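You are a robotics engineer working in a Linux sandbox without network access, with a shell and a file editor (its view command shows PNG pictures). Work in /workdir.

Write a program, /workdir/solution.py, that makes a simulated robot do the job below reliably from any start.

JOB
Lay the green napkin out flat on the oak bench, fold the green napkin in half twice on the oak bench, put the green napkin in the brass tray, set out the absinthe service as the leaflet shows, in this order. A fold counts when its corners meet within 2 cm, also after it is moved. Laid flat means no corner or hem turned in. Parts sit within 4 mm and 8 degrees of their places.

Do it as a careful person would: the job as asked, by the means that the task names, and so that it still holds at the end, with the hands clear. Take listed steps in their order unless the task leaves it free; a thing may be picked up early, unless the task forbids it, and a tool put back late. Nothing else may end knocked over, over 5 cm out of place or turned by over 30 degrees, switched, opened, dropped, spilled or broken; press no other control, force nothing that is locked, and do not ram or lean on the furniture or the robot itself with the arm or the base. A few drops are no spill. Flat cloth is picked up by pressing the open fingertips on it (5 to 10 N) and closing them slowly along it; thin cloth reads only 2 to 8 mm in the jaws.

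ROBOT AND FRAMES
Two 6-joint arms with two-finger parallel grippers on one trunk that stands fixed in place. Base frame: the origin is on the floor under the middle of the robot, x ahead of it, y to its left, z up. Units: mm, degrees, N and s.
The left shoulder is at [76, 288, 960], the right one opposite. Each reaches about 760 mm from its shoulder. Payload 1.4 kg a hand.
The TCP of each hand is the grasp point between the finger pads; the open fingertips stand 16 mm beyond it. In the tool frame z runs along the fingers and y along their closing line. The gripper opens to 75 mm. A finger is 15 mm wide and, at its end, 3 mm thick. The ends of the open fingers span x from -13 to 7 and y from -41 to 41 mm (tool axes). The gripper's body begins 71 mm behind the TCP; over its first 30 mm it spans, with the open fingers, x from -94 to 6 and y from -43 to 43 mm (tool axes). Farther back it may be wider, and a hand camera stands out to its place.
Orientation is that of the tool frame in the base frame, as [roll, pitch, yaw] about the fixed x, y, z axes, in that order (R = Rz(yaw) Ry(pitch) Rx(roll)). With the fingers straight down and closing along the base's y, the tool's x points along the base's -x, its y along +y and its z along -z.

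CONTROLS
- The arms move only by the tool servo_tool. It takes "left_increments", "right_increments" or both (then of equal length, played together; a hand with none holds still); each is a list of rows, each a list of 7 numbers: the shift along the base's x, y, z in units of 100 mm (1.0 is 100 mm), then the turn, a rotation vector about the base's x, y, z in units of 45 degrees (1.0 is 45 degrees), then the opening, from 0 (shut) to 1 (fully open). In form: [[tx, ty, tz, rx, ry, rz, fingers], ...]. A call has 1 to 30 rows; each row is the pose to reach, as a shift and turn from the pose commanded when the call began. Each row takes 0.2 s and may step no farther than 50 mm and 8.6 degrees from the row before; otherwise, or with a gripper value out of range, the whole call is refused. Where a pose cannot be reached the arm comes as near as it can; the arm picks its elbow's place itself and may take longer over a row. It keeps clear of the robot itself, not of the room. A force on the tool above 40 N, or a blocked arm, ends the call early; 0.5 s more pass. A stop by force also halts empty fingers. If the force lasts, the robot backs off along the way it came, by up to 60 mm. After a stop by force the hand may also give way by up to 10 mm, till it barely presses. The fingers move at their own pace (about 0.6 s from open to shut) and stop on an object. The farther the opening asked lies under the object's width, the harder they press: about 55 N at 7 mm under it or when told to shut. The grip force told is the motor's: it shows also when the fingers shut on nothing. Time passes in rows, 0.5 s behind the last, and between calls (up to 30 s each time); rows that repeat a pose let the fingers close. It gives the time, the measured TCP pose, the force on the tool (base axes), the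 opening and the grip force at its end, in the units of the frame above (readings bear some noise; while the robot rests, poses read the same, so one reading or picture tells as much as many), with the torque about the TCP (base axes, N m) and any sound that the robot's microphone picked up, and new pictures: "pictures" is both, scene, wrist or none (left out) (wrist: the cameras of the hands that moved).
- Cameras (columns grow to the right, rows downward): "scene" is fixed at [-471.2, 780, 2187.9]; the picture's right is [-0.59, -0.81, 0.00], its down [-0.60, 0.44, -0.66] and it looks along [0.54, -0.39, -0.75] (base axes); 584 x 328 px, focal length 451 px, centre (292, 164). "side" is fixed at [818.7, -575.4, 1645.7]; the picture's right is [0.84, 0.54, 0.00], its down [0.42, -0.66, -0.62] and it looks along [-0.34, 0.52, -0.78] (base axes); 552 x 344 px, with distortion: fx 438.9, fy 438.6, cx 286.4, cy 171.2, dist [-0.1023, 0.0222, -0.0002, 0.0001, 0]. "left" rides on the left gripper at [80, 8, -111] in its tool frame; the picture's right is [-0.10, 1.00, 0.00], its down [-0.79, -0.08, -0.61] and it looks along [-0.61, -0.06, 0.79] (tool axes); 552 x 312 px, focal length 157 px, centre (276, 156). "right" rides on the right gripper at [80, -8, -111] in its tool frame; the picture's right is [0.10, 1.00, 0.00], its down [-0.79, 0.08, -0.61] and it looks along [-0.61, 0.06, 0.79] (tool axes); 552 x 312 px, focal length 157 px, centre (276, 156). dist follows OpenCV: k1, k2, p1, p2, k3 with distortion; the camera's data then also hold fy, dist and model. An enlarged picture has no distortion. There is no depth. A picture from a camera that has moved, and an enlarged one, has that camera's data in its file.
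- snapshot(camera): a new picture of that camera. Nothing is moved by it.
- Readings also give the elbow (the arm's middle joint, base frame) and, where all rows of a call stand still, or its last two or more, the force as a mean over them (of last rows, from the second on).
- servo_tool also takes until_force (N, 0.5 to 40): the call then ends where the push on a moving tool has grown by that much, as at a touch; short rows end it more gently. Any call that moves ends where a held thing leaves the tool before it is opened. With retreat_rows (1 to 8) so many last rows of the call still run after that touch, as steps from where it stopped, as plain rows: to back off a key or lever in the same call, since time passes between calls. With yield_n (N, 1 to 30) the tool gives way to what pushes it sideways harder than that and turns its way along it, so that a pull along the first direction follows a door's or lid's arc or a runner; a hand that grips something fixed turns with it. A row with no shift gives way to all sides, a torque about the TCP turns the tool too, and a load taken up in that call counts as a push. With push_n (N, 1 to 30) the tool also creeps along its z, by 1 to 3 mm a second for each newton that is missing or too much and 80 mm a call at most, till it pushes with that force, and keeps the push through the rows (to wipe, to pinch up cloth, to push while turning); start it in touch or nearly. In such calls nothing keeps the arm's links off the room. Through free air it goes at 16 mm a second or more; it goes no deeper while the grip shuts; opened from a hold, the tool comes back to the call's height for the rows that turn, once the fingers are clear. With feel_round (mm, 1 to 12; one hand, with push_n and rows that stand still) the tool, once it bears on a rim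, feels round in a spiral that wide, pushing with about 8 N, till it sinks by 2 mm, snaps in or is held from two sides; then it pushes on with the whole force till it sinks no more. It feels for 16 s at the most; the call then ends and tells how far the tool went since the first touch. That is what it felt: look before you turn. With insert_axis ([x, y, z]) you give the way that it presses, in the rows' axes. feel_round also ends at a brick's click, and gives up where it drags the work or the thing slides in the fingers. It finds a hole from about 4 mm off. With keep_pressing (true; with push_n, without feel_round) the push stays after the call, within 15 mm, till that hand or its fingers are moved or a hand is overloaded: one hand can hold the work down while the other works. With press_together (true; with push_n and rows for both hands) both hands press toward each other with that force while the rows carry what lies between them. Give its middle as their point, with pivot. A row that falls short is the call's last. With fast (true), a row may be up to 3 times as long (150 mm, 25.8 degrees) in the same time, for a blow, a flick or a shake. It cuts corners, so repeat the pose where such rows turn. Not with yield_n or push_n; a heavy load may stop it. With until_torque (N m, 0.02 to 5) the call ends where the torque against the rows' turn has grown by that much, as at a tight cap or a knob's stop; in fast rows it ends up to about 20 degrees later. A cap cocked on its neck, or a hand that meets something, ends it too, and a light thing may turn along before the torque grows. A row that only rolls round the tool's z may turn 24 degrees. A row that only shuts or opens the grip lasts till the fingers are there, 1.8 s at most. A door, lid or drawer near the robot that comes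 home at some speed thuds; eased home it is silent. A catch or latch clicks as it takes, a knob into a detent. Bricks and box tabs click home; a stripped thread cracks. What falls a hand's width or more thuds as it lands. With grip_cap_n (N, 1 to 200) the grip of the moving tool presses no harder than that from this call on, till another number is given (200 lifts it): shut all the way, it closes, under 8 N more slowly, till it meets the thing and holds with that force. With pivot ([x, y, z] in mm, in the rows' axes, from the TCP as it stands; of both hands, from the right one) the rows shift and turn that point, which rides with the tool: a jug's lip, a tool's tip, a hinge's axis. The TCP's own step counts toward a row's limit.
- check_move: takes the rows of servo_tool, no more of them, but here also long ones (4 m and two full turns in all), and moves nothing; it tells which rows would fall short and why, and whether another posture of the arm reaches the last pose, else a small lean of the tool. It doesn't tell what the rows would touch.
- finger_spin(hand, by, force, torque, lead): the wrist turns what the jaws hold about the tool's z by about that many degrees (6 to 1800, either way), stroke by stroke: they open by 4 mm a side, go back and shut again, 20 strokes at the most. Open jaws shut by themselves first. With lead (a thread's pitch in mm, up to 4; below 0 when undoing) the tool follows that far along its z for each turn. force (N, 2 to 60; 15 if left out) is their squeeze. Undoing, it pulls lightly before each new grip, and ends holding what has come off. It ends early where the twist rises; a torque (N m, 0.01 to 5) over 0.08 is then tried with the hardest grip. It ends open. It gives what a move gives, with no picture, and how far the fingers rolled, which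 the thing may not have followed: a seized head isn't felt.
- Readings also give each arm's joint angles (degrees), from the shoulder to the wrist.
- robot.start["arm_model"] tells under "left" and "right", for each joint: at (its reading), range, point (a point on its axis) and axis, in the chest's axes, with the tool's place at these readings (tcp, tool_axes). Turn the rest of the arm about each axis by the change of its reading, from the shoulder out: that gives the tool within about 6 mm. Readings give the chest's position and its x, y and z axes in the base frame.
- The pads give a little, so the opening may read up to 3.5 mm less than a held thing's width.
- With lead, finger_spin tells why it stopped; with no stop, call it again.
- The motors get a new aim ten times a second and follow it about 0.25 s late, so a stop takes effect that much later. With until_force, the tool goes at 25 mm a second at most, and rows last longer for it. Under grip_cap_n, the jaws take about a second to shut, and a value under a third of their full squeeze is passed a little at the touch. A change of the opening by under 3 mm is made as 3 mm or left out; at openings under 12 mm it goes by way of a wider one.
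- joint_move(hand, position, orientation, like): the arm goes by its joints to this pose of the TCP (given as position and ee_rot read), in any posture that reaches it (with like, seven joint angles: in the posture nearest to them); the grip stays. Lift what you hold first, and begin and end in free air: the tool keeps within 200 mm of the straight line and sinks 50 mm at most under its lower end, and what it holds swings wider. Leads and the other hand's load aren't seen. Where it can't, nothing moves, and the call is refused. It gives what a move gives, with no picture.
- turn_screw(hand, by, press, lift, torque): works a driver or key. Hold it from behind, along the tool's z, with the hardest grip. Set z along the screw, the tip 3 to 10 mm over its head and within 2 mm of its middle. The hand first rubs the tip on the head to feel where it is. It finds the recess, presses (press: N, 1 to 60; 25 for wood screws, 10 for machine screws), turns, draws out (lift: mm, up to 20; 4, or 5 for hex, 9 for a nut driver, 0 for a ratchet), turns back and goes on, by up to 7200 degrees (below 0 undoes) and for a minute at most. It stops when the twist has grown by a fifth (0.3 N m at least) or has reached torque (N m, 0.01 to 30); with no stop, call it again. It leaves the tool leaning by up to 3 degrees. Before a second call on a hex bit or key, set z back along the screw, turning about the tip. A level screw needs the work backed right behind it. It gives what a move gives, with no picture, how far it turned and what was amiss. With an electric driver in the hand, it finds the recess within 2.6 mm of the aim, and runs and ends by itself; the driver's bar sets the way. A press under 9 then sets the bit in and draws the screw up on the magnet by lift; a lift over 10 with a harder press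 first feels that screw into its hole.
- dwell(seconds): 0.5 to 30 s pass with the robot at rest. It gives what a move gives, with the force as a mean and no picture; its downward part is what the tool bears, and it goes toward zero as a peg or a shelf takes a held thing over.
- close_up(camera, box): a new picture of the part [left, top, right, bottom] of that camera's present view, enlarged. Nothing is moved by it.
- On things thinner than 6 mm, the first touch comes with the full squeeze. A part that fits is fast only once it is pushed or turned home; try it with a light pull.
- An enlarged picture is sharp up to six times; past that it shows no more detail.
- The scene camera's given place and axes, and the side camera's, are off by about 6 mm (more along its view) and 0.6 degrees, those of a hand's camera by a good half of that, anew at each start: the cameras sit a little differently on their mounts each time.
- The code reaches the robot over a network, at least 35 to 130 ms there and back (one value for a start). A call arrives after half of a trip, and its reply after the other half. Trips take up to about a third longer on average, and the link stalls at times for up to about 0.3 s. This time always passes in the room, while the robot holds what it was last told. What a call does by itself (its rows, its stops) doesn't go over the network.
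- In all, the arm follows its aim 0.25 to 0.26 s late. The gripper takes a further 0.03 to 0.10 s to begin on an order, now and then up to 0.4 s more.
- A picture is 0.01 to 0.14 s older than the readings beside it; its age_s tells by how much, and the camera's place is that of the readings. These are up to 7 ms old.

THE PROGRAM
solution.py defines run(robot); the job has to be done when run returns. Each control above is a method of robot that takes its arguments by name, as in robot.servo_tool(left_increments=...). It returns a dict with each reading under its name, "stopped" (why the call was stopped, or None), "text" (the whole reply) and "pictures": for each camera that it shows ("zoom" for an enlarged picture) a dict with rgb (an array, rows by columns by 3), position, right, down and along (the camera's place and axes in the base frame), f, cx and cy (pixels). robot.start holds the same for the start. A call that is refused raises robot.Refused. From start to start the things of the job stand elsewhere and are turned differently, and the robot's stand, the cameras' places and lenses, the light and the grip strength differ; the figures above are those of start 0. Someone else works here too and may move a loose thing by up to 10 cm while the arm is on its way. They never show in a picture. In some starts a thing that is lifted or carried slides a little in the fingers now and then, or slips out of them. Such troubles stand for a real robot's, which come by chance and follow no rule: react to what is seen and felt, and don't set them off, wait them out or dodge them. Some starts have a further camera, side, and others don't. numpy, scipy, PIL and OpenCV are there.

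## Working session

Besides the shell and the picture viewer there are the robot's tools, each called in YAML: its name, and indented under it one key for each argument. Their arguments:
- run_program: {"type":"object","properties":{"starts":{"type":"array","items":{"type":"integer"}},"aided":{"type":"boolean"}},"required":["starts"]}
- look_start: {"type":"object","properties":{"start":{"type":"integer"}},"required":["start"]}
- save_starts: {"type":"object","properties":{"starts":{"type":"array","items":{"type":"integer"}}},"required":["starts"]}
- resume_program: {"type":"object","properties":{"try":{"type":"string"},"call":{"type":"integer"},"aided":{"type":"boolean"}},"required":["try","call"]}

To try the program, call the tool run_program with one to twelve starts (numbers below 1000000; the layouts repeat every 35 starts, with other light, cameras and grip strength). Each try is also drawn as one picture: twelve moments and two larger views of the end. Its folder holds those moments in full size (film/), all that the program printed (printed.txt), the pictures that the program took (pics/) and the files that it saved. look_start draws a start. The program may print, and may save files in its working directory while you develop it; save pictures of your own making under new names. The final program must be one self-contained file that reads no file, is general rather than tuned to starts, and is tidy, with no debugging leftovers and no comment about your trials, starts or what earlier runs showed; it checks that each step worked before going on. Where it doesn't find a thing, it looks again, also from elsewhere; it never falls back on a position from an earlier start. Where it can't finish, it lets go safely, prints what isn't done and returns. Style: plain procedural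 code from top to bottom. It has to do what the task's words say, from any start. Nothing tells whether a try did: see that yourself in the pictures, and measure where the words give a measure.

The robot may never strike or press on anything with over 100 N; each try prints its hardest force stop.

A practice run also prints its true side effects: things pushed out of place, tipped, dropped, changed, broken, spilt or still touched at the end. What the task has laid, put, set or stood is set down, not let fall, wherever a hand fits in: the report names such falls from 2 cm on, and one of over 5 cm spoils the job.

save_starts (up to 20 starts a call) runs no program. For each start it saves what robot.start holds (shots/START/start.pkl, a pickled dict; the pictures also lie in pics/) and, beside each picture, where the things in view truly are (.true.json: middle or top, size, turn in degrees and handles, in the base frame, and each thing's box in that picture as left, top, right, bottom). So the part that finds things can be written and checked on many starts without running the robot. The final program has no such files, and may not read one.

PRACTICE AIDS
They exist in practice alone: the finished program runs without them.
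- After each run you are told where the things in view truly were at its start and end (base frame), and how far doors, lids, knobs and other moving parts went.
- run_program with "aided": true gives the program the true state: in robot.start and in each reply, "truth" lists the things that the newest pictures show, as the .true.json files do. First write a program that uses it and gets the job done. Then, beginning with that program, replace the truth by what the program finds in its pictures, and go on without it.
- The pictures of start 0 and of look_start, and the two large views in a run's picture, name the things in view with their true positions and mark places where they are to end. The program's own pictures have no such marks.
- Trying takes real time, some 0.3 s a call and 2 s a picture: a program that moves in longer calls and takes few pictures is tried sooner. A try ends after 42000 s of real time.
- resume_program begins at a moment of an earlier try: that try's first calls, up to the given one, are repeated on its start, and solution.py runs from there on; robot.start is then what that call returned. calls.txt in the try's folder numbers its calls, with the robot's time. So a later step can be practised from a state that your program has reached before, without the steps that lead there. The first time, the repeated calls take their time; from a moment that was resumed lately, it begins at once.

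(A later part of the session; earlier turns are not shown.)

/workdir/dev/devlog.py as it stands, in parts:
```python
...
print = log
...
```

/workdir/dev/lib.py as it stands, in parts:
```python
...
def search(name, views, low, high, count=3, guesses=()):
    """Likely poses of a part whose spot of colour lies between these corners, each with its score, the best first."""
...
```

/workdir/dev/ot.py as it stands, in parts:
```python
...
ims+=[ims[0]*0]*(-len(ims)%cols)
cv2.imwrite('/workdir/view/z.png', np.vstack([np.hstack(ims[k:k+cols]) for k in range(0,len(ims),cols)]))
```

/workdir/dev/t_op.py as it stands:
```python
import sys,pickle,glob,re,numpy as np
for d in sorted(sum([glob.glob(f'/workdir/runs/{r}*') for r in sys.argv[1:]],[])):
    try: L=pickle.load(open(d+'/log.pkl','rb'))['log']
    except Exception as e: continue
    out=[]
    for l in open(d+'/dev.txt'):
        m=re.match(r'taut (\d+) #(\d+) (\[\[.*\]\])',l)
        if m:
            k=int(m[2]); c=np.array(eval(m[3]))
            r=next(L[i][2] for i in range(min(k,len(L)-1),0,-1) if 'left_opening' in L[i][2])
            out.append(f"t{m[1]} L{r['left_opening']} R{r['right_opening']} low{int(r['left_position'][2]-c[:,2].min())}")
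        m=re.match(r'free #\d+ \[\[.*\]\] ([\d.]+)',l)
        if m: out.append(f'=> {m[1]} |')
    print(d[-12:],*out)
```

```bash
cd /workdir/dev; grep -H VARIANT ../runs/101_*/dev.txt | cut -c9-80; python3 t_op.py 101; python3 t_op2.py 101; cat t_op2.py; ls ../runs/101_start371/ | tr '\n' ' '
```

```text
101_start370/dev.txt:VARIANT high=1,pressed=1 05:15:09
101_start371/dev.txt:VARIANT high=1,pressed=1 05:15:16
101_start372/dev.txt:VARIANT high=1 05:14:30
101_start373/dev.txt:VARIANT pressed=1 05:15:12
101_start374/dev.txt:VARIANT high=1,pressed=1 05:14:30
101_start375/dev.txt:VARIANT pressed=1 05:14:28
101_start376/dev.txt:VARIANT x=0 05:14:24
101_start377/dev.txt:VARIANT x=0 05:14:30
101_start378/dev.txt:VARIANT x=0 05:15:09
101_start379/dev.txt:VARIANT high=1 05:14:28
101_start380/dev.txt:VARIANT high=1 05:15:10
101_start381/dev.txt:VARIANT pressed=1 05:15:05
101_start370 t365 L1.7 R1.6 low297 t285 L1.5 R1.6 low347 => 0.92 |
101_start371 => 0.28 | t323 L1.9 R1.9 low236 t261 L1.5 R1.9 low337 => 0.92 |
101_start372 t375 L1.7 R1.9 low282 t262 L1.9 R1.9 low320 => 0.89 | t280 L1.7 R1.7 low324 => 0.88 | => 0.87 |
101_start373 t325 L1.5 R1.7 low276 t277 L1.9 R1.7 low318 => 0.82 | t282 L1.5 R1.5 low333 => 0.93 |
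101_start374 t330 L1.8 R1.6 low306 t279 L1.6 R1.6 low308 => 0.73 | t301 L1.6 R1.6 low270 t247 L1.6 R1.6 low311 => 0.82 |
101_start375 t377 L1.6 R1.6 low279 t263 L2.0 R1.6 low352 => 0.92 |
101_start376 t349 L1.8 R2.1 low226 t197 L1.8 R2.1 low306 => 0.74 | t288 L2.1 R1.8 low300 => 0.82 |
101_start377 t351 L1.4 R1.9 low305 t288 L1.7 R1.9 low312 => 0.82 | t272 L1.7 R1.7 low324 => 0.98 |
101_start378 t369 L2.0 R1.4 low284 t274 L1.4 R1.4 low345 => 0.95 |
101_start379 t378 L1.5 R1.5 low294 t281 L1.5 R1.5 low317 => 0.8 |
101_start380 t329 L1.5 R2.0 low290 t256 L1.8 R2.0 low299 => 0.57 | t278 L1.8 R1.8 low267 t282 L1.5 R1.8 low297 => 0.72 |
101_start381 t299 L1.5 R1.9 low290 t275 L1.5 R1.9 low346 => 0.92 |
101_start371 #138r[4.4, 4.4, 3.0] #142r[3.0, 2.6, 2.2] #171r[3.0, 3.0, 3.0] #175r[3.0, 2.6, 2.2] #193r[14.1, 12.6, 11.1] #197r[11.1, 11.1, 6.3] #265r[2.2, 2.2, 2.2] #269r[2.2, 2.2, 1.9] #504l[2.2, 2.2, 1.9] #504r[2.2, 2.2, 1.9]
101_start372 #133r[2.1, 2.1, 1.9] #165l[0.0, 0.0, 0.0] #178l[10.1, 2.1, 1.9] #260r[0.0, 0.0, 0.0] #363l[0.0, 0.0, 0.0] #363r[2.3, 2.1, 1.9] #376l[0.0, 0.0, 0.0]
101_start373 #212l[2.4, 2.2, 2.2] #514r[2.4, 2.0, 1.9]
101_start374 #145r[11.2, 11.2, 3.2] #149r[3.2, 2.9, 2.5] #184r[6.7, 4.1, 4.0] #188r[4.0, 3.2, 2.2] #237l[0.0, 0.0, 0.0] #241l[0.0, 0.0, 0.0] #301l[2.2, 2.2, 2.2]
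101_start375 #196l[0.0, 0.0, 0.0] #200l[0.0, 0.0, 0.0] #210l[10.9, 10.5, 10.5] #214l[10.5, 2.0, 2.0] #338l[2.3, 2.0, 2.0] #338r[2.3, 2.0, 2.0]
101_start376 #166r[0.0, 0.0, 0.0] #179r[2.8, 2.5, 2.1] #266l[0.0, 0.0, 0.0] #266r[2.1, 2.1, 1.8] #279l[2.1, 2.1, 2.1] #408l[2.3, 2.3, 1.8] #408r[2.3, 2.1, 1.8]
101_start377 #187l[0.0, 0.0, 0.0] #200l[2.4, 2.0, 1.7] #362l[2.2, 2.2, 1.8] #362r[2.2, 2.2, 1.8]
101_start379 #169r[2.3, 2.3, 2.3] #231l[0.0, 0.0, 0.0] #244l[0.0, 0.0, 0.0] #275l[2.3, 1.9, 1.5] #461l[2.3, 1.9, 1.9] #461r[2.3, 2.3, 1.9]
101_start380 #118r[2.8, 2.5, 2.0] #200l[0.0, 0.0, 0.0]
101_start381 #118r[2.7, 2.7, 2.7] #122r[2.7, 2.7, 2.7] #151r[2.3, 2.3, 2.3] #155r[2.3, 2.3, 1.9] #306l[2.3, 1.9, 1.9] #306r[2.3, 2.3, 1.9]
0 {0.0: 14, 0.7: 1, 0.9: 1, 1.5: 4, 1.6: 4, 1.8: 1, 1.9: 8, 2.0: 18, 2.1: 5, 2.2: 14, 2.3: 13, 2.4: 3, 2.7: 2, 2.8: 2, 3.0: 3, 3.2: 1, 4.0: 9}
1 {0.0: 14, 0.9: 2, 1.5: 4, 1.6: 4, 1.7: 3, 1.8: 6, 1.9: 13, 2.0: 22, 2.1: 6, 2.2: 8, 2.3: 6, 2.5: 2, 2.6: 2, 2.7: 2, 2.9: 1, 3.0: 1, 3.2: 1, 4.0: 6}
2 {0.0: 14, 0.9: 2, 1.4: 2, 1.5: 9, 1.6: 8, 1.7: 7, 1.8: 12, 1.9: 18, 2.0: 11, 2.1: 2, 2.2: 6, 2.3: 2, 2.5: 1, 2.7: 2, 3.0: 2, 3.2: 1, 4.0: 4}
import sys,pickle,glob,re,numpy as np
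al=[]
for d in sorted(sum([glob.glob(f'/workdir/runs/{r}*') for r in sys.argv[1:]],[])):
    try: L=pickle.load(open(d+'/log.pkl','rb'))['log']
    except Exception as e: continue
    out=[]
    for i,(n,kw,r,_) in enumerate(L[:-3]):
        if kw.get('grip_cap_n')==6:
            for h in ('left','right'):
                if kw.get(h+'_increments'):
                    o=[L[i+k][2].get(h+'_opening') for k in range(3)]; al.append(o)
                    if o[1]>2.05 or o[0]>2.2 or o[2]<0.5: out.append(f"#{i}{h[0]}{o}")
    if out: print(d[-12:],*out)
al=np.array(al,float)
for k in range(3): print(k,dict(zip(*[x.tolist() for x in np.unique(np.minimum(al[:,k],4),return_counts=True)])))
calls.txt dev.txt film film.png j0137.jpg j0141.jpg j0170.jpg j0174.jpg j0192.jpg j0196.jpg j0264.jpg j0268.jpg j0295.jpg j0299.jpg k000.jpg k001.jpg k002.jpg k003.jpg k004.jpg k005.jpg k006.jpg k007.jpg log.pkl o0036.png o0106.png o0111.png o0127.png o0131.png o0164.png o0238.png o0254.png o0258.png o0289.png o0340.png o0345.png o0366.png o0371.png o0393.png o0399.png o0429.png o0458.png o0487.png o0530.png o0542.png o0554.png o0571.png pics printed.txt s0120.png s0157.png s0217.png s0247.png s0283.png s0308.png s0311.png s0319.png s0346.png s0372.png s0409.png s0438.png s0467.png s0513.png s0559.png solution.py 
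```

```bash
cd /workdir/dev; cat > jj.py <<'E'
import sys,glob,cv2,numpy as np
cols,w=int(sys.argv[1]),int(sys.argv[2]); ims=[]
for a in sys.argv[3:]:
    r,rg=a.split('@'); lo,hi=map(int,rg.split(':'))
    for f in sorted(glob.glob(f'/workdir/runs/{r}/[jso]0*.*g'),key=lambda f:f.split('/')[-1][1:5]):
        if lo<=int(f.split('/')[-1][1:5])<=hi:
            im=cv2.imread(f); h=int(w*.6); s=min(w/im.shape[1],h/im.shape[0]); im=cv2.resize(im,None,fx=s,fy=s,interpolation=cv2.INTER_AREA); o=np.zeros((h,w,3),np.uint8); o[:im.shape[0],:im.shape[1]]=im[:h,:w]
            cv2.putText(o,r[-3:],(w-35,h-6),0,.45,(0,255,255),1); ims.append(o)
while len(ims)%cols: ims.append(ims[0]*0)
cv2.imwrite('/workdir/view/z.png',np.vstack([np.hstack(ims[i:i+cols]) for i in range(0,len(ims),cols)])); print(len(ims))
E
python3 jj.py 4 400 '101*372@160:180' '101*377@182:202' '101*379@226:246' '101*376@161:181'
```

```text
16
```

View /workdir/view/z.png

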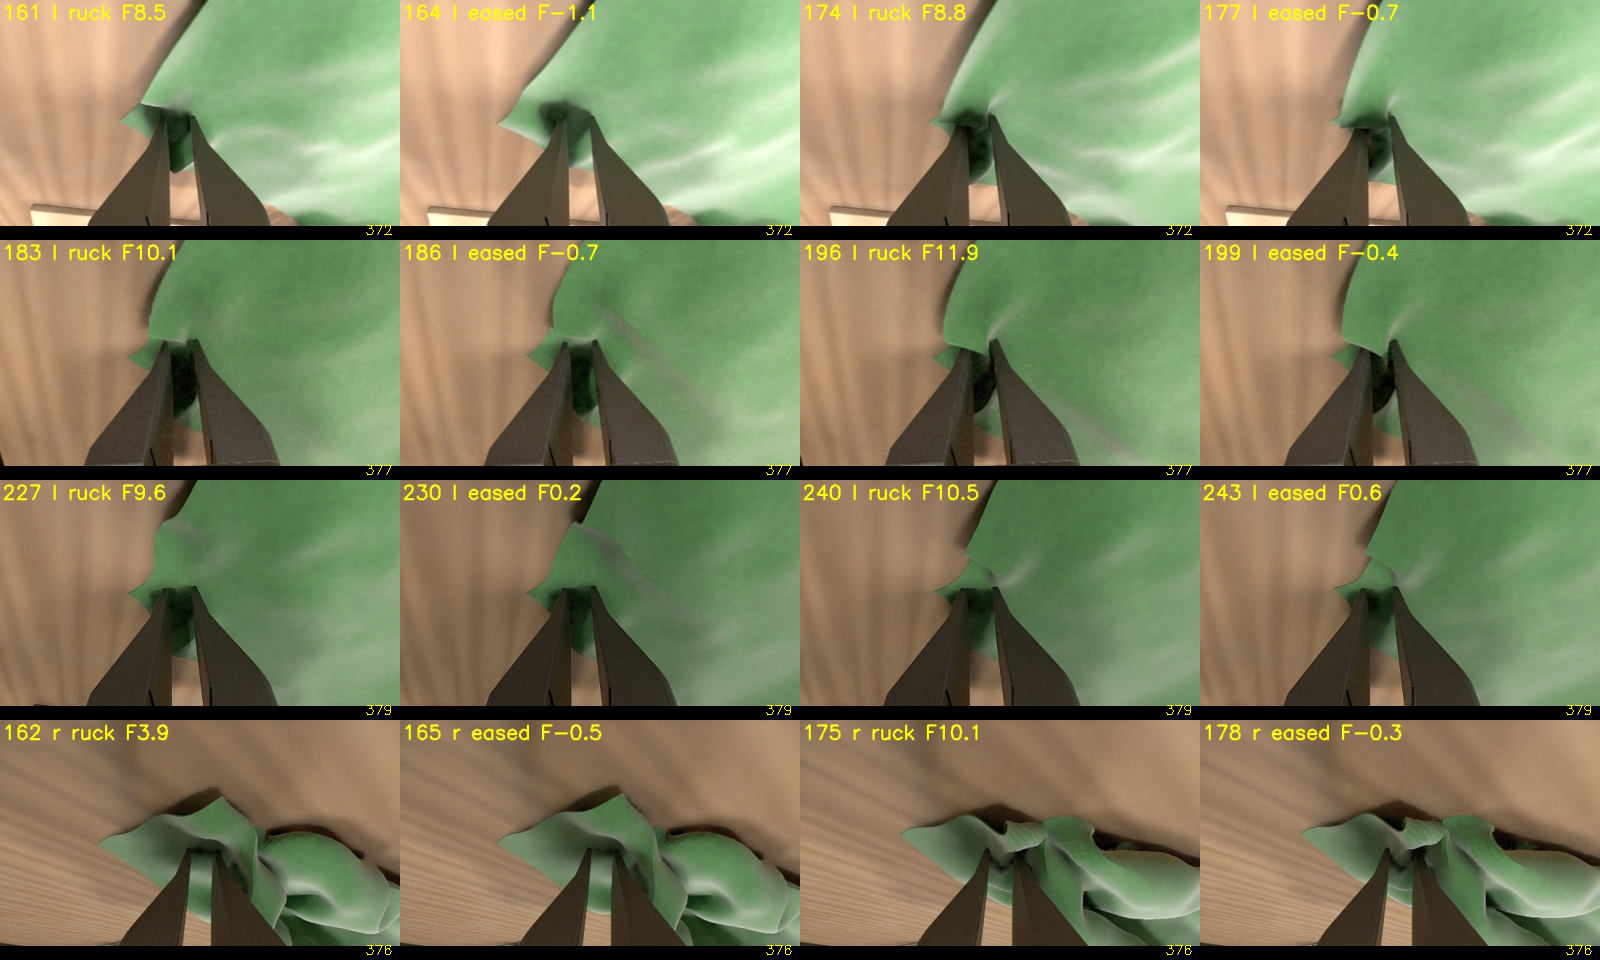

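```bash
cd /workdir/dev; python3 jj.py 4 400 '101*371@300:600'; tail -32 ../runs/101_start371/dev.txt | cut -c1-220
```

```text
24
   travel 4 13 14
   tips [544.03  -6.37] [496.38 -69.55]
roll #530 t=1249.3 left p=[369.6 -51.5 778. ] miss=[ 1.2  0.2 -1. ] r=0.5 F=[1.6, -3.5, -0.3] open=1.9 gf=58.0
rolling #531 [[545, -5, 737], [484, -47, 735], [502, -64, 741], [543, -3, 736]] 0.29 772.0
   carry cost 14.1
   travel 4 -8 7
   travel 4 -12 7
   travel 4 -16 7
   travel 4 8 7
   travel 4 8 7
   travel 4 8 7
   travel 4 8 7
   tips [506.44 -54.57] [495.26 -69.26]
roll #542 t=1279.2 left p=[339.8 -57.2 776.4] miss=[1.1 0.2 1.4] r=0.2 F=[-2.3, 2.0, 0.1] open=1.9 gf=57.8
rolling #543 [[507, -54, 739], [484, -47, 735], [502, -64, 740], [505, -52, 738]] 0.26 773.0
   carry cost 34.5
   travel 4 -6 3
   travel 4 -6 3
   travel 4 -6 3
   travel 4 -6 3
   tips [501.43 -63.5 ] [496.41 -69.36]
roll #554 t=1308.7 left p=[328.5 -56.8 769.4] miss=[2.4 1.6 0.4] r=0.7 F=[0.0, 0.8, 1.4] open=1.9 gf=57.7
rolling #555 [[495, -64, 741], [484, -48, 735], [502, -64, 740], [493, -62, 740]] 0.26 766.0
rolled #555 t=1308.7 left p=[328.5 -56.8 769.4] miss=[2.4 1.6 0.4] r=0.7 F=[0.0, 0.8, 1.4] open=1.9 gf=57.7
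== mark rolled call 555 t=1308.7 real 3107
!! call 558 None ['left hand out of reach, approached as far as the arm can: row 3 (row 3: the arm would meet the other arm; short by 4.0 mm and 0.0 degrees)']
quarter #559 [[497, -63, 741], [484, -47, 735], [502, -64, 740], [493, -62, 740]] 0.27 750.0
== mark quarter call 559 t=1314.6 real 3114
   travel 1 -47 -62
   renewed left [-0.26 -1.38 -0.34  0.7  -1.15 -0.56]
   quarter? [195. 193.] [9. 6. 5. 4.] 0.953
== mark folded call 571 t=1345.8 real 3136
```

View /workdir/view/z.png

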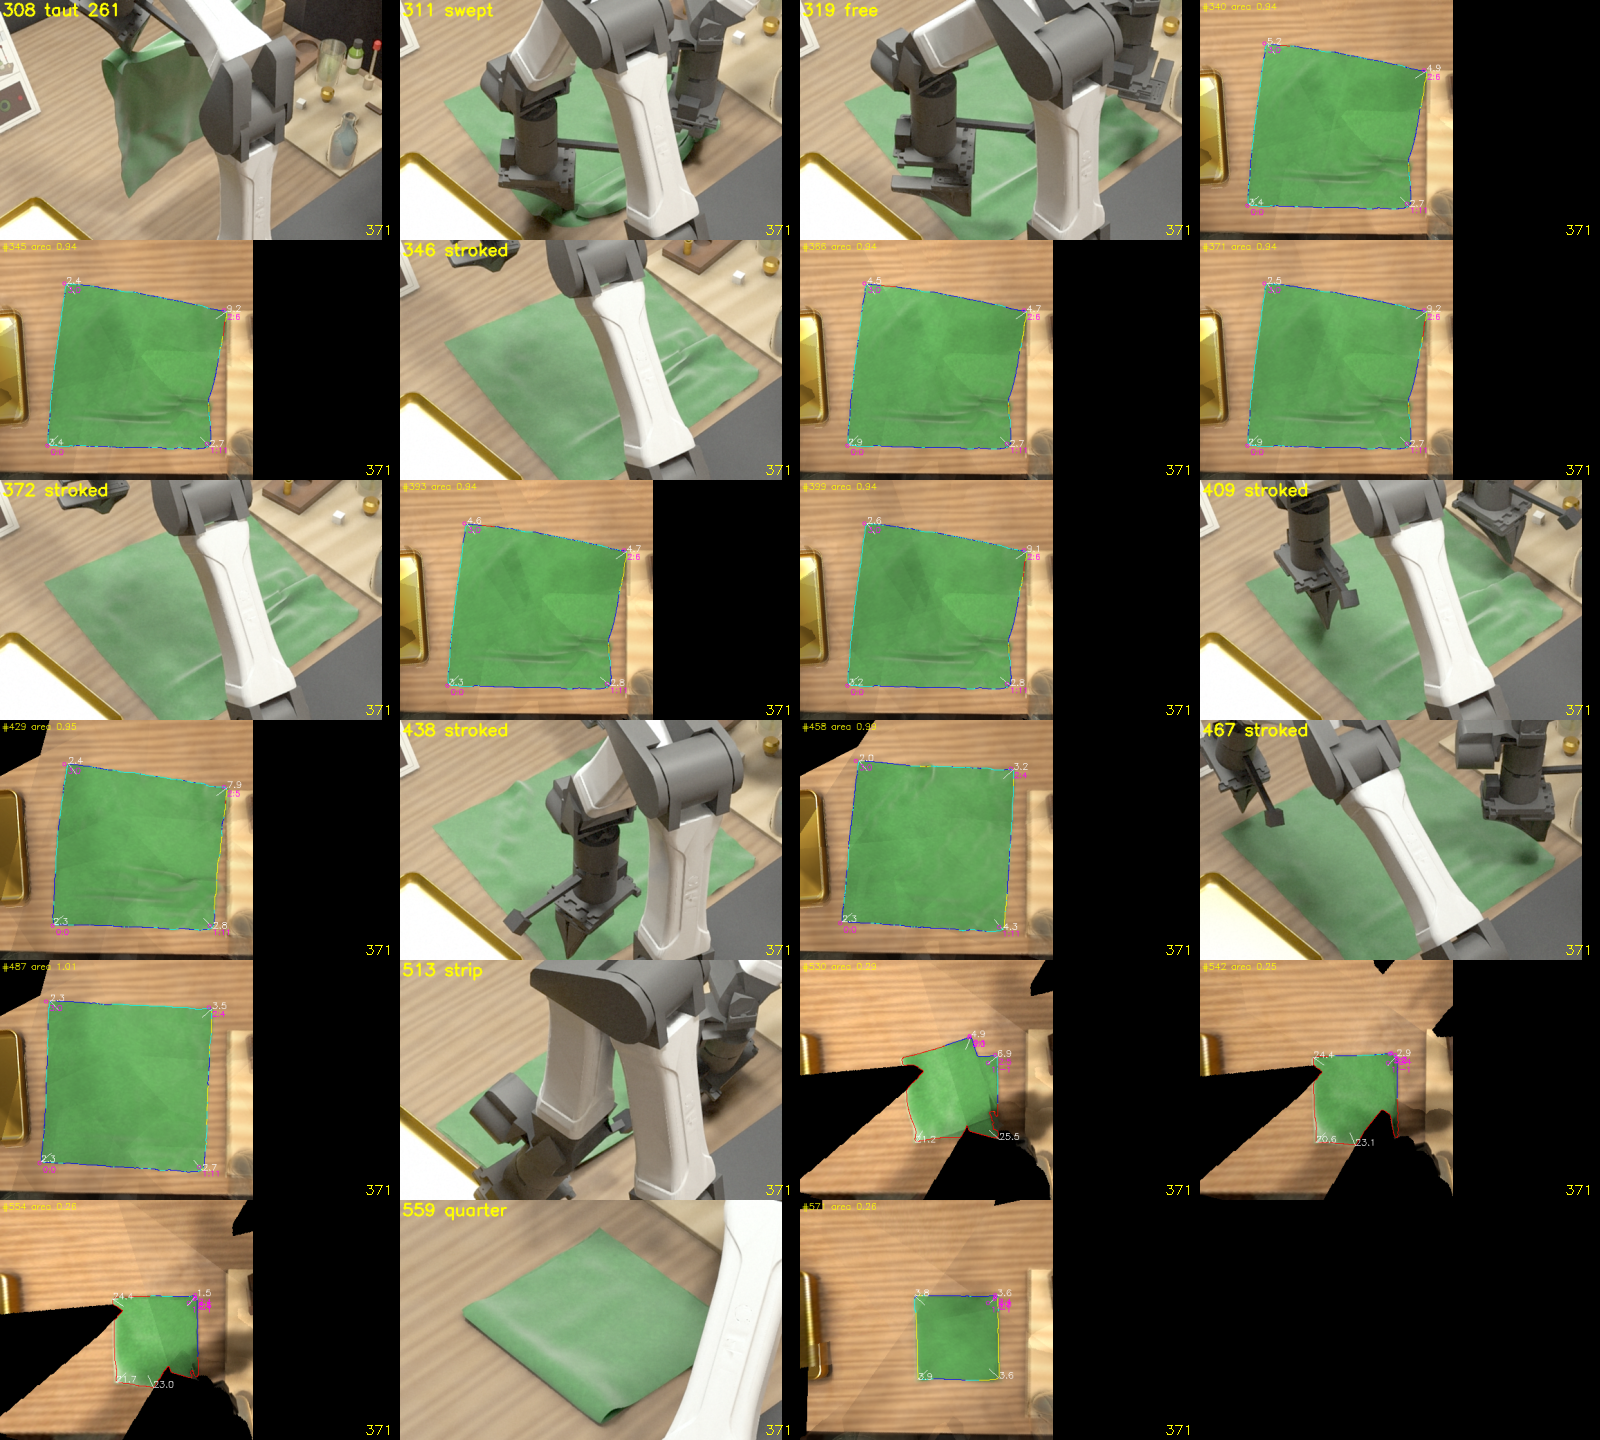

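```bash
cd /workdir/runs; grep -H '^!!' 101_*/dev.txt | cut -c1-230; grep -H '^!!' 100_*/dev.txt | cut -c1-200; grep -c 'travel [0-9] -' 101_*/dev.txt 100_*/dev.txt | tr '\n' ' '; grep -A3 -E "lacks" 101_start371/dev.txt | cut -c1-260 | tail -24
```

```text
101_start371/dev.txt:!! call 558 None ['left hand out of reach, approached as far as the arm can: row 3 (row 3: the arm would meet the other arm; short by 4.0 mm and 0.0 degrees)']
101_start375/dev.txt:!! call 383 None ['left hand out of reach, approached as far as the arm can: row 2 (row 2: the arm would meet the other arm; short by 22.0 mm and 0.0 degrees)']
101_start379/dev.txt:!! call 252 None ['left hand out of reach, approached as far as the arm can: row 13 (row 13: the arm would meet the other arm; short by 3.0 mm and 4.0 degrees)']
101_start379/dev.txt:!! call 255 None ['left hand out of reach, approached as far as the arm can: row 12 (row 12: the arm would meet the other arm; short by 8.0 mm and 1.0 degrees)']
101_start379/dev.txt:!! call 257 None ['left hand out of reach, approached as far as the arm can: row 1 (row 1: the arm would meet the other arm; short by 6.0 mm and 5.0 degrees)']
100_start352/dev.txt:!! call 555 stopped in row 7 (right hand): the held thing left the tool; the commanded pose is now the measured one []
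100_start356/dev.txt:!! call 197 None ["right hand out of reach, approached as far as the arm can: row 3 (row 3: the arm would meet the robot's body; short by 4.0 mm and 1.0 degrees)"]
100_start360/dev.txt:!! call 178 None ['left hand out of reach, approached as far as the arm can: row 4 (row 4: the arm would meet the other arm; short by 15.0 mm and 7.0 degrees)']
100_start360/dev.txt:!! call 179 None ['left hand out of reach, approached as far as the arm can: row 1 (row 1: the arm would meet the other arm; short by 24.0 mm and 6.0 degrees)']
100_start360/dev.txt:!! call 181 None ['left hand out of reach, approached as far as the arm can: row 1 (row 1: the arm would meet the other arm; short by 14.0 mm and 4.0 degrees)']
100_start360/dev.txt:!! call 434 None ["right hand out of reach, approached as far as the arm can: row 9 (row 9: the arm would meet the robot's body; short by 5.0 mm and 0.0 degrees)"]
100_start365/dev.txt:!! call 377 stopped in row 8 (right hand): the held thing left the tool; the commanded pose is now the measured one []
100_start365/dev.txt:!! call 403 None ['left hand out of reach, approached as far as the arm can: row 3 (row 3: the arm would meet the other arm; short by 6.0 mm and 3.0 degrees)']
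100_start365/dev.txt:!! call 583 None ['left hand out of reach, approached as far as the arm can: row 1 (row 1: the arm would meet the other arm; short by 6.0 mm and 0.0 degrees)']
100_start365/dev.txt:!! call 1064 None ["right hand out of reach, approached as far as the arm can: row 1 (row 1: the arm would meet the robot's body; short by 2.0 mm and 5.0 degrees)"]
100_start365/dev.txt:!! call 1065 None ["right hand out of reach, approached as far as the arm can: row 1 (row 1: the arm would meet the robot's body; short by 31.0 mm and 2.0 degrees)"]
100_start365/dev.txt:!! call 1067 None ["right hand out of reach, approached as far as the arm can: row 1 (row 1: the arm would meet the robot's body; short by 14.0 mm and 1.0 degrees)"]
100_start365/dev.txt:!! call 1091 stopped in row 5 (right hand): the held thing left the tool; the commanded pose is now the measured one []
101_start370/dev.txt:0 101_start371/dev.txt:8 101_start372/dev.txt:1 101_start373/dev.txt:2 101_start374/dev.txt:0 101_start375/dev.txt:1 101_start376/dev.txt:1 101_start377/dev.txt:1 101_start378/dev.txt:2 101_start379/dev.txt:1 101_start380/dev.txt:0 101_start381/dev.txt:1 100_start350/dev.txt:0 100_start351/dev.txt:0 100_start352/dev.txt:0 100_start353/dev.txt:0 100_start354/dev.txt:0 100_start355/dev.txt:0 100_start356/dev.txt:0 100_start357/dev.txt:0 100_start358/dev.txt:0 100_start359/dev.txt:0 100_start360/dev.txt:0 100_start365/dev.txt:1    lacks [33. 19.] [1, 1, 1, 1] [21. 62. 43. 19.]
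   flat? 0.918 [[204.0, -93.0], [556.0, -136.0], [621.0, 231.0], [250.0, 274.0]] [40.  2.  2.  2.] [370. 354. 373. 373.] [17, 0, 0, 31]
   stroke 11 [ 6. 43.] left lean 12 body->172 cam->67 q=[  13.   64.   61.   43.   91. -100.] 73 [-14.  16.] right lean 0 body->-180 cam->-133 q=[ 47.  35. 117.  29.  90.   0.]
   stroke 10 [ 6. 43.] left lean 12 body->170 cam->99 q=[ 15.  66.  56.  46.  91. -66.] 66 [-14.  16.] right lean 0 body->-180 cam->-133 q=[ 47.  38. 110.  32.  90.   0.]
--
   lacks [33. 20.] [1, 1, 1, 1] [22. 62. 43. 21.]
   flat? 0.918 [[204.0, -93.0], [556.0, -136.0], [620.0, 231.0], [250.0, 273.0]] [39.  2.  2.  2.] [369. 355. 372. 373.] [18, 0, 0, 31]
   stroke 0 [0. 0.] left lean 0 body->-180 cam->167 q=[13. 48. 90. 41. 90. -0.] 2 [ -2. -17.] right lean 0 body->-180 cam->-176 q=[35. 48. 92. 41. 90. 32.]
   pulled 6 2
--
   lacks [28. 23.] [1, 1, 1, 1] [25. 56. 47. 32.]
   flat? 0.922 [[243.0, -104.0], [565.0, -136.0], [620.0, 228.0], [251.0, 262.0]] [2. 2. 2. 2.] [366. 323. 368. 371.] [4, 1, 0, 1]
   stroke 4 [ 2. 32.] left lean 0 body->-180 cam->96 q=[ 25.  19. 145.  16.  90. -60.] 14 [43. 36.] right lean 22 body->-160 cam->-89 q=[ 25.  55.  81.  23.  92. -65.]
stroked #438 [[255, 292, 736], [245, -73, 747], [609, -99, 740], [627, 256, 736]] 0.97 751.0
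--
   lacks [21.  4.] [1, 1, 1, 1] [ 3.  6. 25.  6.]
   flat? 0.966 [[239.0, -81.0], [606.0, -106.0], [627.0, 249.0], [258.0, 288.0]] [2. 2. 2. 2.] [370. 369. 355. 371.] [0, 6, 1, 0]
   stroke 11 [ 3. 25.] left lean 12 body->173 cam->69 q=[  11.   65.   59.   44.   91. -100.] 51 [-3.  0.] right lean 0 body->-180 cam->-130 q=[ 50.  35. 115.  29.  90.   0.]
   stroke 11 [ 3. 25.] left lean 22 body->172 cam->172 q=[ 8. 62. 63. 33. 90. -0.] 35 [-3.  0.] right lean 0 body->-180 cam->-131 q=[ 49.  39. 108.  33.  90.  -0.]
--
   lacks [8. 4.] [1, 1, 1, 1] [3. 2. 6. 4.]
   flat? 0.985 [[238.0, -81.0], [609.0, -102.0], [626.0, 269.0], [257.0, 290.0]] [2. 2. 2. 2.] [371. 371. 371. 370.] [0, 2, 4, 0]
   flat? 0.985 [[238.0, -81.0], [609.0, -102.0], [626.0, 269.0], [257.0, 290.0]] [2. 2. 2. 2.] [371. 371. 371. 370.] [0, 2, 4, 0]
== mark flat call 487 t=1160.9 real 2681
```

```bash
cd /workdir/dev; python3 jj.py 4 400 '101*372@180:450'; grep -E "lacks|pass|take|sides" ../runs/101_start372/dev.txt | cut -c1-200
```

```text
32
   lacks [295. 318.] [1, 0, 1, 0] [186. 142. 127. 229.]
== pass 60 heap 1 0
   take 0 right lean 0 body->-180 cam->-176 q=[51. 56. 74. 49. 90. 47.]
   take 32 left lean 18 body->112 cam->112 q=[ 43.  35. 114.  14.  83. -24.]
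   sides [308. 373. 331. 338.] diag [495. 459.] h [2. 0. 0. 0.]
   lacks [61. 42.] [1, 1, 0, 1] [20. 30. 55. 14.]
   sides [325. 372. 375. 352.] diag [535. 468.] h [0. 0. 0. 0.]
   lacks [37.  3.] [1, 1, 0, 1] [10.  6. 33.  8.]
== pass 90 pair -1.0 6.664943550949293
   take 27 left lean 12 body->150 cam->150 q=[  6.  62.  63.  44.  85. -23.] right lean 36 body->-132 cam->-132 q=[ 24.  67.  58.  22.  76. -20.]
   sides [307. 374. 278. 328.] diag [466. 446.] h [0. 0. 0. 2.]
   lacks [41. 65.] [1, 1, 1, 1] [37. 61. 30. 22.]
   sides [315. 368. 272. 321.] diag [493. 407.] h [0. 0. 0. 1.]
   lacks [82. 41.] [1, 1, 0, 1] [71. 40. 43. 15.]
== pass 40 pair 1.0 3.236435623761795
   take 0 left lean 0 body->-180 cam->-128 q=[ -4.  22. 139.  19.  90.  48.] right lean 0 body->-180 cam->-35 q=[ 52.  46.  95.  39.  90. -93.]
   sides [307. 356. 262. 322.] diag [480. 400.] h [0. 0. 0. 1.]
   lacks [89. 48.] [0, 1, 0, 1] [78. 39. 50. 13.]
   sides [314. 364. 325. 330.] diag [527. 409.] h [0. 0. 0. 0.]
   lacks [101.  12.] [1, 1, 0, 1] [57. 16. 54.  6.]
```

View /workdir/view/z.png

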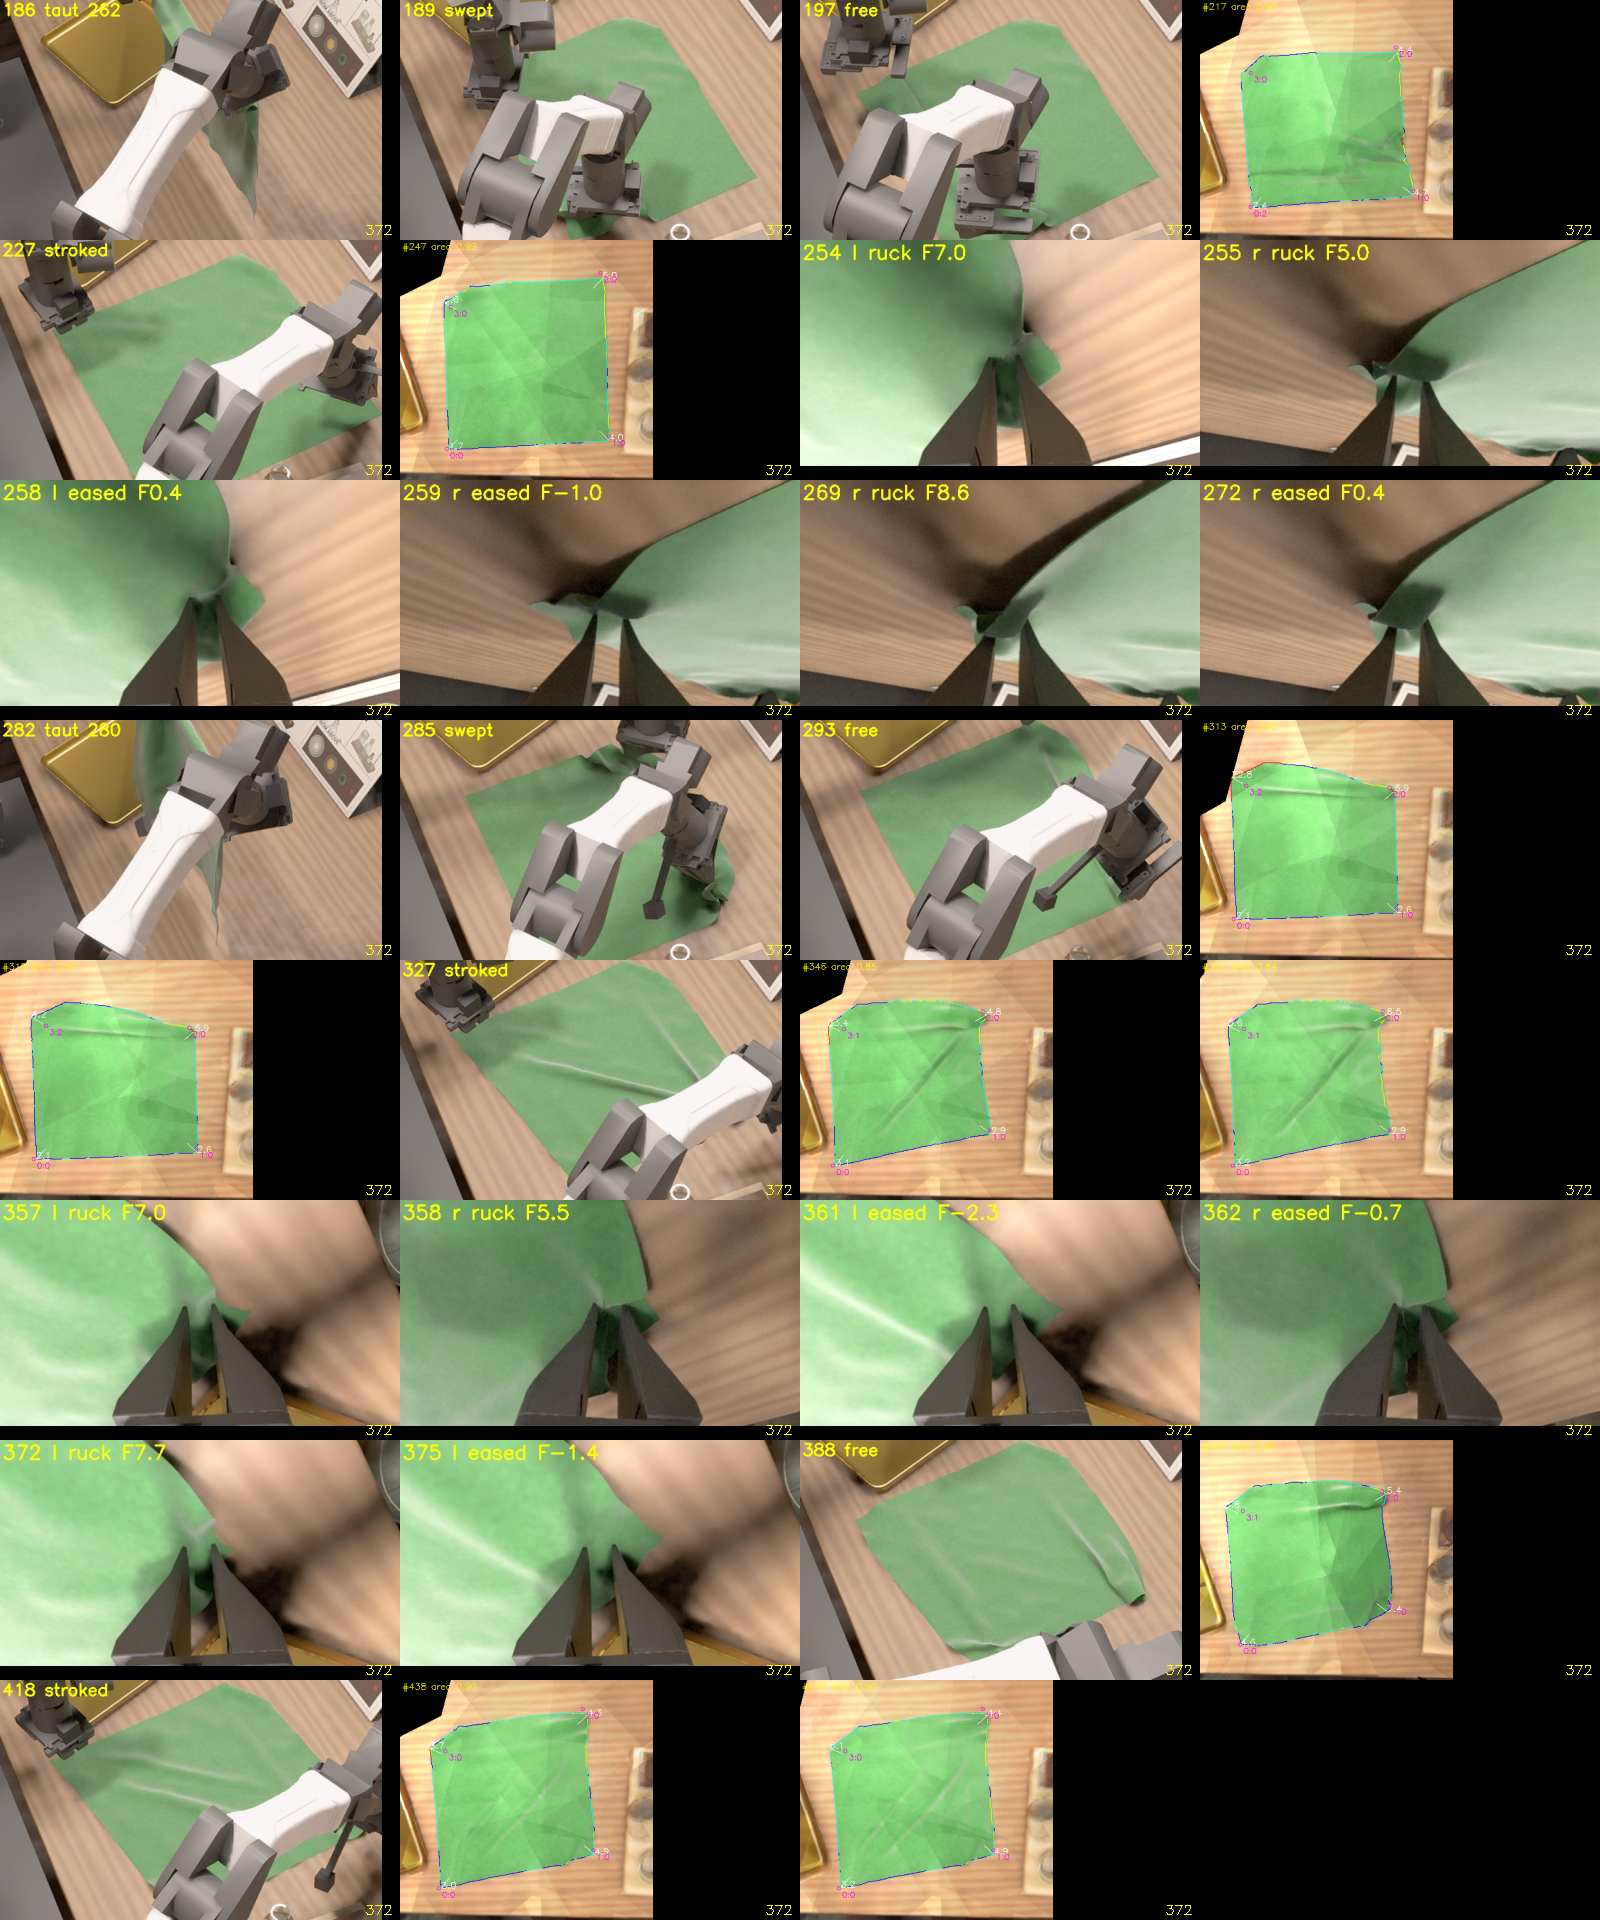

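```bash
cd /workdir/runs; for d in 09[3-9]_* 10[01]_*; do grep -h -E '^(before|strip|quarter) ' $d/dev.txt 2>/dev/null | python3 -c "
import sys,re,numpy as np
o=[]
for l in sys.stdin:
    m=re.search(r'\[\[.*\]\]',l)
    if not m: continue
    c=np.array(eval(m.group())); t=l.split()[0]
    if t=='before': k=np.argsort(c[:,0]+0.1*c[:,1]); o.append(f'h(nr,nl,fr,fl){c[k,2]-736}')
    elif t=='strip' and o: o.append(f'strip R{(c[k[0]]-c[k[2]])[:2]} L{(c[k[1]]-c[k[3]])[:2]}')
    elif o: o.append(f'q{np.linalg.norm(c[:,None]-c,axis=2).max():.0f}')
if o: print('$d',*o)
"; done; grep -h -E "moved|hems" 101_start376/dev.txt 101_start379/dev.txt
```

```text
100_start350 h(nr,nl,fr,fl)[1 0 0 7] strip R[-5  0] L[-6  2] q4
100_start351 h(nr,nl,fr,fl)[0 4 5 0] strip R[0 4] L[-1  3] q10
100_start352 h(nr,nl,fr,fl)[ 1  0 13  2] strip R[1 1] L[-1  3] q11
100_start353 h(nr,nl,fr,fl)[0 0 6 1] strip R[-16  17] L[-2  0] q24
100_start356 h(nr,nl,fr,fl)[2 0 7 0] strip R[-4  0] L[-2  3] q6
100_start357 h(nr,nl,fr,fl)[0 1 0 0] strip R[-4  1] L[-1  1] q8
100_start359 h(nr,nl,fr,fl)[0 0 0 1] strip R[-3  2] L[-2  1] q7
100_start365 h(nr,nl,fr,fl)[1 0 0 3] strip R[-2 -1] L[-1  4] q8
101_start370 h(nr,nl,fr,fl)[1 0 0 0] strip R[-3 -4] L[0 0] q5
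101_start371 h(nr,nl,fr,fl)[11  0  4  0] strip R[-20  16] L[-4  4] q25
101_start373 h(nr,nl,fr,fl)[ 0  6 12  3] strip R[1 2] L[-5  0] q10
101_start375 h(nr,nl,fr,fl)[0 2 0 0] strip R[-2  2] L[0 1] q12
101_start376 h(nr,nl,fr,fl)[13  0  0  8]
101_start377 h(nr,nl,fr,fl)[6 0 9 0] strip R[0 4] L[-3  2] q11
101_start378 h(nr,nl,fr,fl)[1 0 0 0] strip R[-2  2] L[-2  4] q6
101_start379 h(nr,nl,fr,fl)[1 0 0 5]
101_start381 h(nr,nl,fr,fl)[1 0 0 5] strip R[-4  0] L[ 4 -2] q7
   hems left [184.6 185.3]
   hems right [186.5 190.9]
   hems left [190.4 191. ]
   hems right [188.  189.3]
   hems left [175.5 160.2]
   hems right [171.5 169.8]
   moved [ 22.  18. -18. -18.]
   hems left [176.4 144.6]
   hems right [173.8 172.3]
   moved [ 40.  14. -20. -17.] [1.8, 1.8]
   hems left [187.6 186. ]
   hems right [185.3 192. ]
   hems left [189.6   nan]
   hems right [187.2 190.5]
   hems left [167.3 169.1]
   hems right [173.4 171.6]
   moved [ 19.  23. -11. -19.]
   hems left [173.  172.3]
   hems right [172.5 144.7]
   moved [ 18.  56. -18. -17.] [1.9, 1.9]
```

```bash
cd /workdir/runs; grep -h -E "moved|hems|mark pinched|^strip|^pinched|^rucked" 100_start353/dev.txt; grep -h -E "mark pinched|^pinched|^rucked" 101_start376/dev.txt 101_start379/dev.txt; ls 101_start379/pics | grep png | tail -26 | tr '\n' ' '; ls 101_start376/pics | grep png | tail -26 | tr '\n' ' '
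```

```text
   hems left [183.5 184. ]
   hems right [185.8 190.5]
   hems left [186.5 184.9]
   hems right [186.9 188. ]
   hems left [168.  164.5]
   hems right [169.  169.5]
rucked #323 [[260, 289, 736], [266, -87, 736], [604, -83, 742], [599, 293, 736]] 0.9 752.0
   moved [ 18.  18. -20. -18.]
pinched #330 [[259, 285, 736], [268, -89, 736], [588, -93, 741], [599, 283, 736]] 0.88 763.0
   moved [ 17.  20. -36. -18.] [1.8, 1.9]
== mark pinched call 330 t=754.3 real 1286
strip #333 [[493, 311, 736], [482, -49, 736], [498, -66, 743], [495, 311, 738]] 0.49 763.0
rucked #405 [[264, 346, 736], [273, -29, 749], [611, -25, 736], [598, 350, 743]] 0.91 751.0
pinched #414 [[282, 357, 736], [269, -17, 749], [609, -25, 736], [599, 349, 742]] 0.89 762.0
== mark pinched call 414 t=944.3 real 2205
rucked #458 [[268, 219, 736], [305, -153, 737], [644, -122, 736], [605, 251, 741]] 0.91 756.0
pinched #467 [[267, 215, 736], [338, -152, 737], [637, -126, 736], [607, 247, 740]] 0.87 764.0
== mark pinched call 467 t=1056.7 real 2363
482_zoom.png 484_zoom.png 486_zoom.png 489_zoom.png 491_zoom.png 495_side.png 496_left.png 497_right.png 503_left.png 504_right.png 506_left.png 507_right.png 508_side.png 515_left.png 516_right.png 517_side.png 528_zoom.png 531_zoom.png 533_zoom.png 535_zoom.png 538_zoom.png 541_zoom.png 544_zoom.png 547_zoom.png 550_zoom.png 552_zoom.png 424_zoom.png 428_zoom.png 431_zoom.png 435_zoom.png 438_zoom.png 441_side.png 442_left.png 443_right.png 447_left.png 448_right.png 450_left.png 451_right.png 452_side.png 459_left.png 460_right.png 461_side.png 473_zoom.png 475_zoom.png 477_zoom.png 479_zoom.png 483_zoom.png 486_zoom.png 490_zoom.png 493_zoom.png 496_zoom.png 499_zoom.png 
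```

```bash
cd /workdir/runs; python3 -c "
import cv2,numpy as np
fs=['101_start379/pics/451_right.png','101_start379/pics/460_right.png','101_start376/pics/506_left.png','101_start376/pics/515_left.png']
im=[cv2.resize(cv2.imread(f),None,fx=1.4,fy=1.4) for f in fs]
o=[cv2.resize(cv2.imread(f),(387,367)) for f in ['101_start379/o0501.png','101_start376/o0450.png']]
top=np.vstack([np.hstack(im[:2]),np.hstack(im[2:])]); b=np.zeros((367,top.shape[1],3),np.uint8); b[:,:774]=np.hstack(o)
cv2.imwrite('/workdir/view/z.png',np.vstack([top,b]))"
```

```text
[ WARN:0@0.008] global loadsave.cpp:275 findDecoder imread_('101_start379/pics/451_right.png'): can't open/read file: check file path/integrity
Traceback (most recent call last):
  File "<string>", line 4, in <module>
    im=[cv2.resize(cv2.imread(f),None,fx=1.4,fy=1.4) for f in fs]
        ~~~~~~~~~~^^^^^^^^^^^^^^^^^^^^^^^^^^^^^^^^^^
cv2.error: OpenCV(4.12.0) /io/opencv/modules/imgproc/src/resize.cpp:4208: error: (-215:Assertion failed) !ssize.empty() in function 'resize'
```

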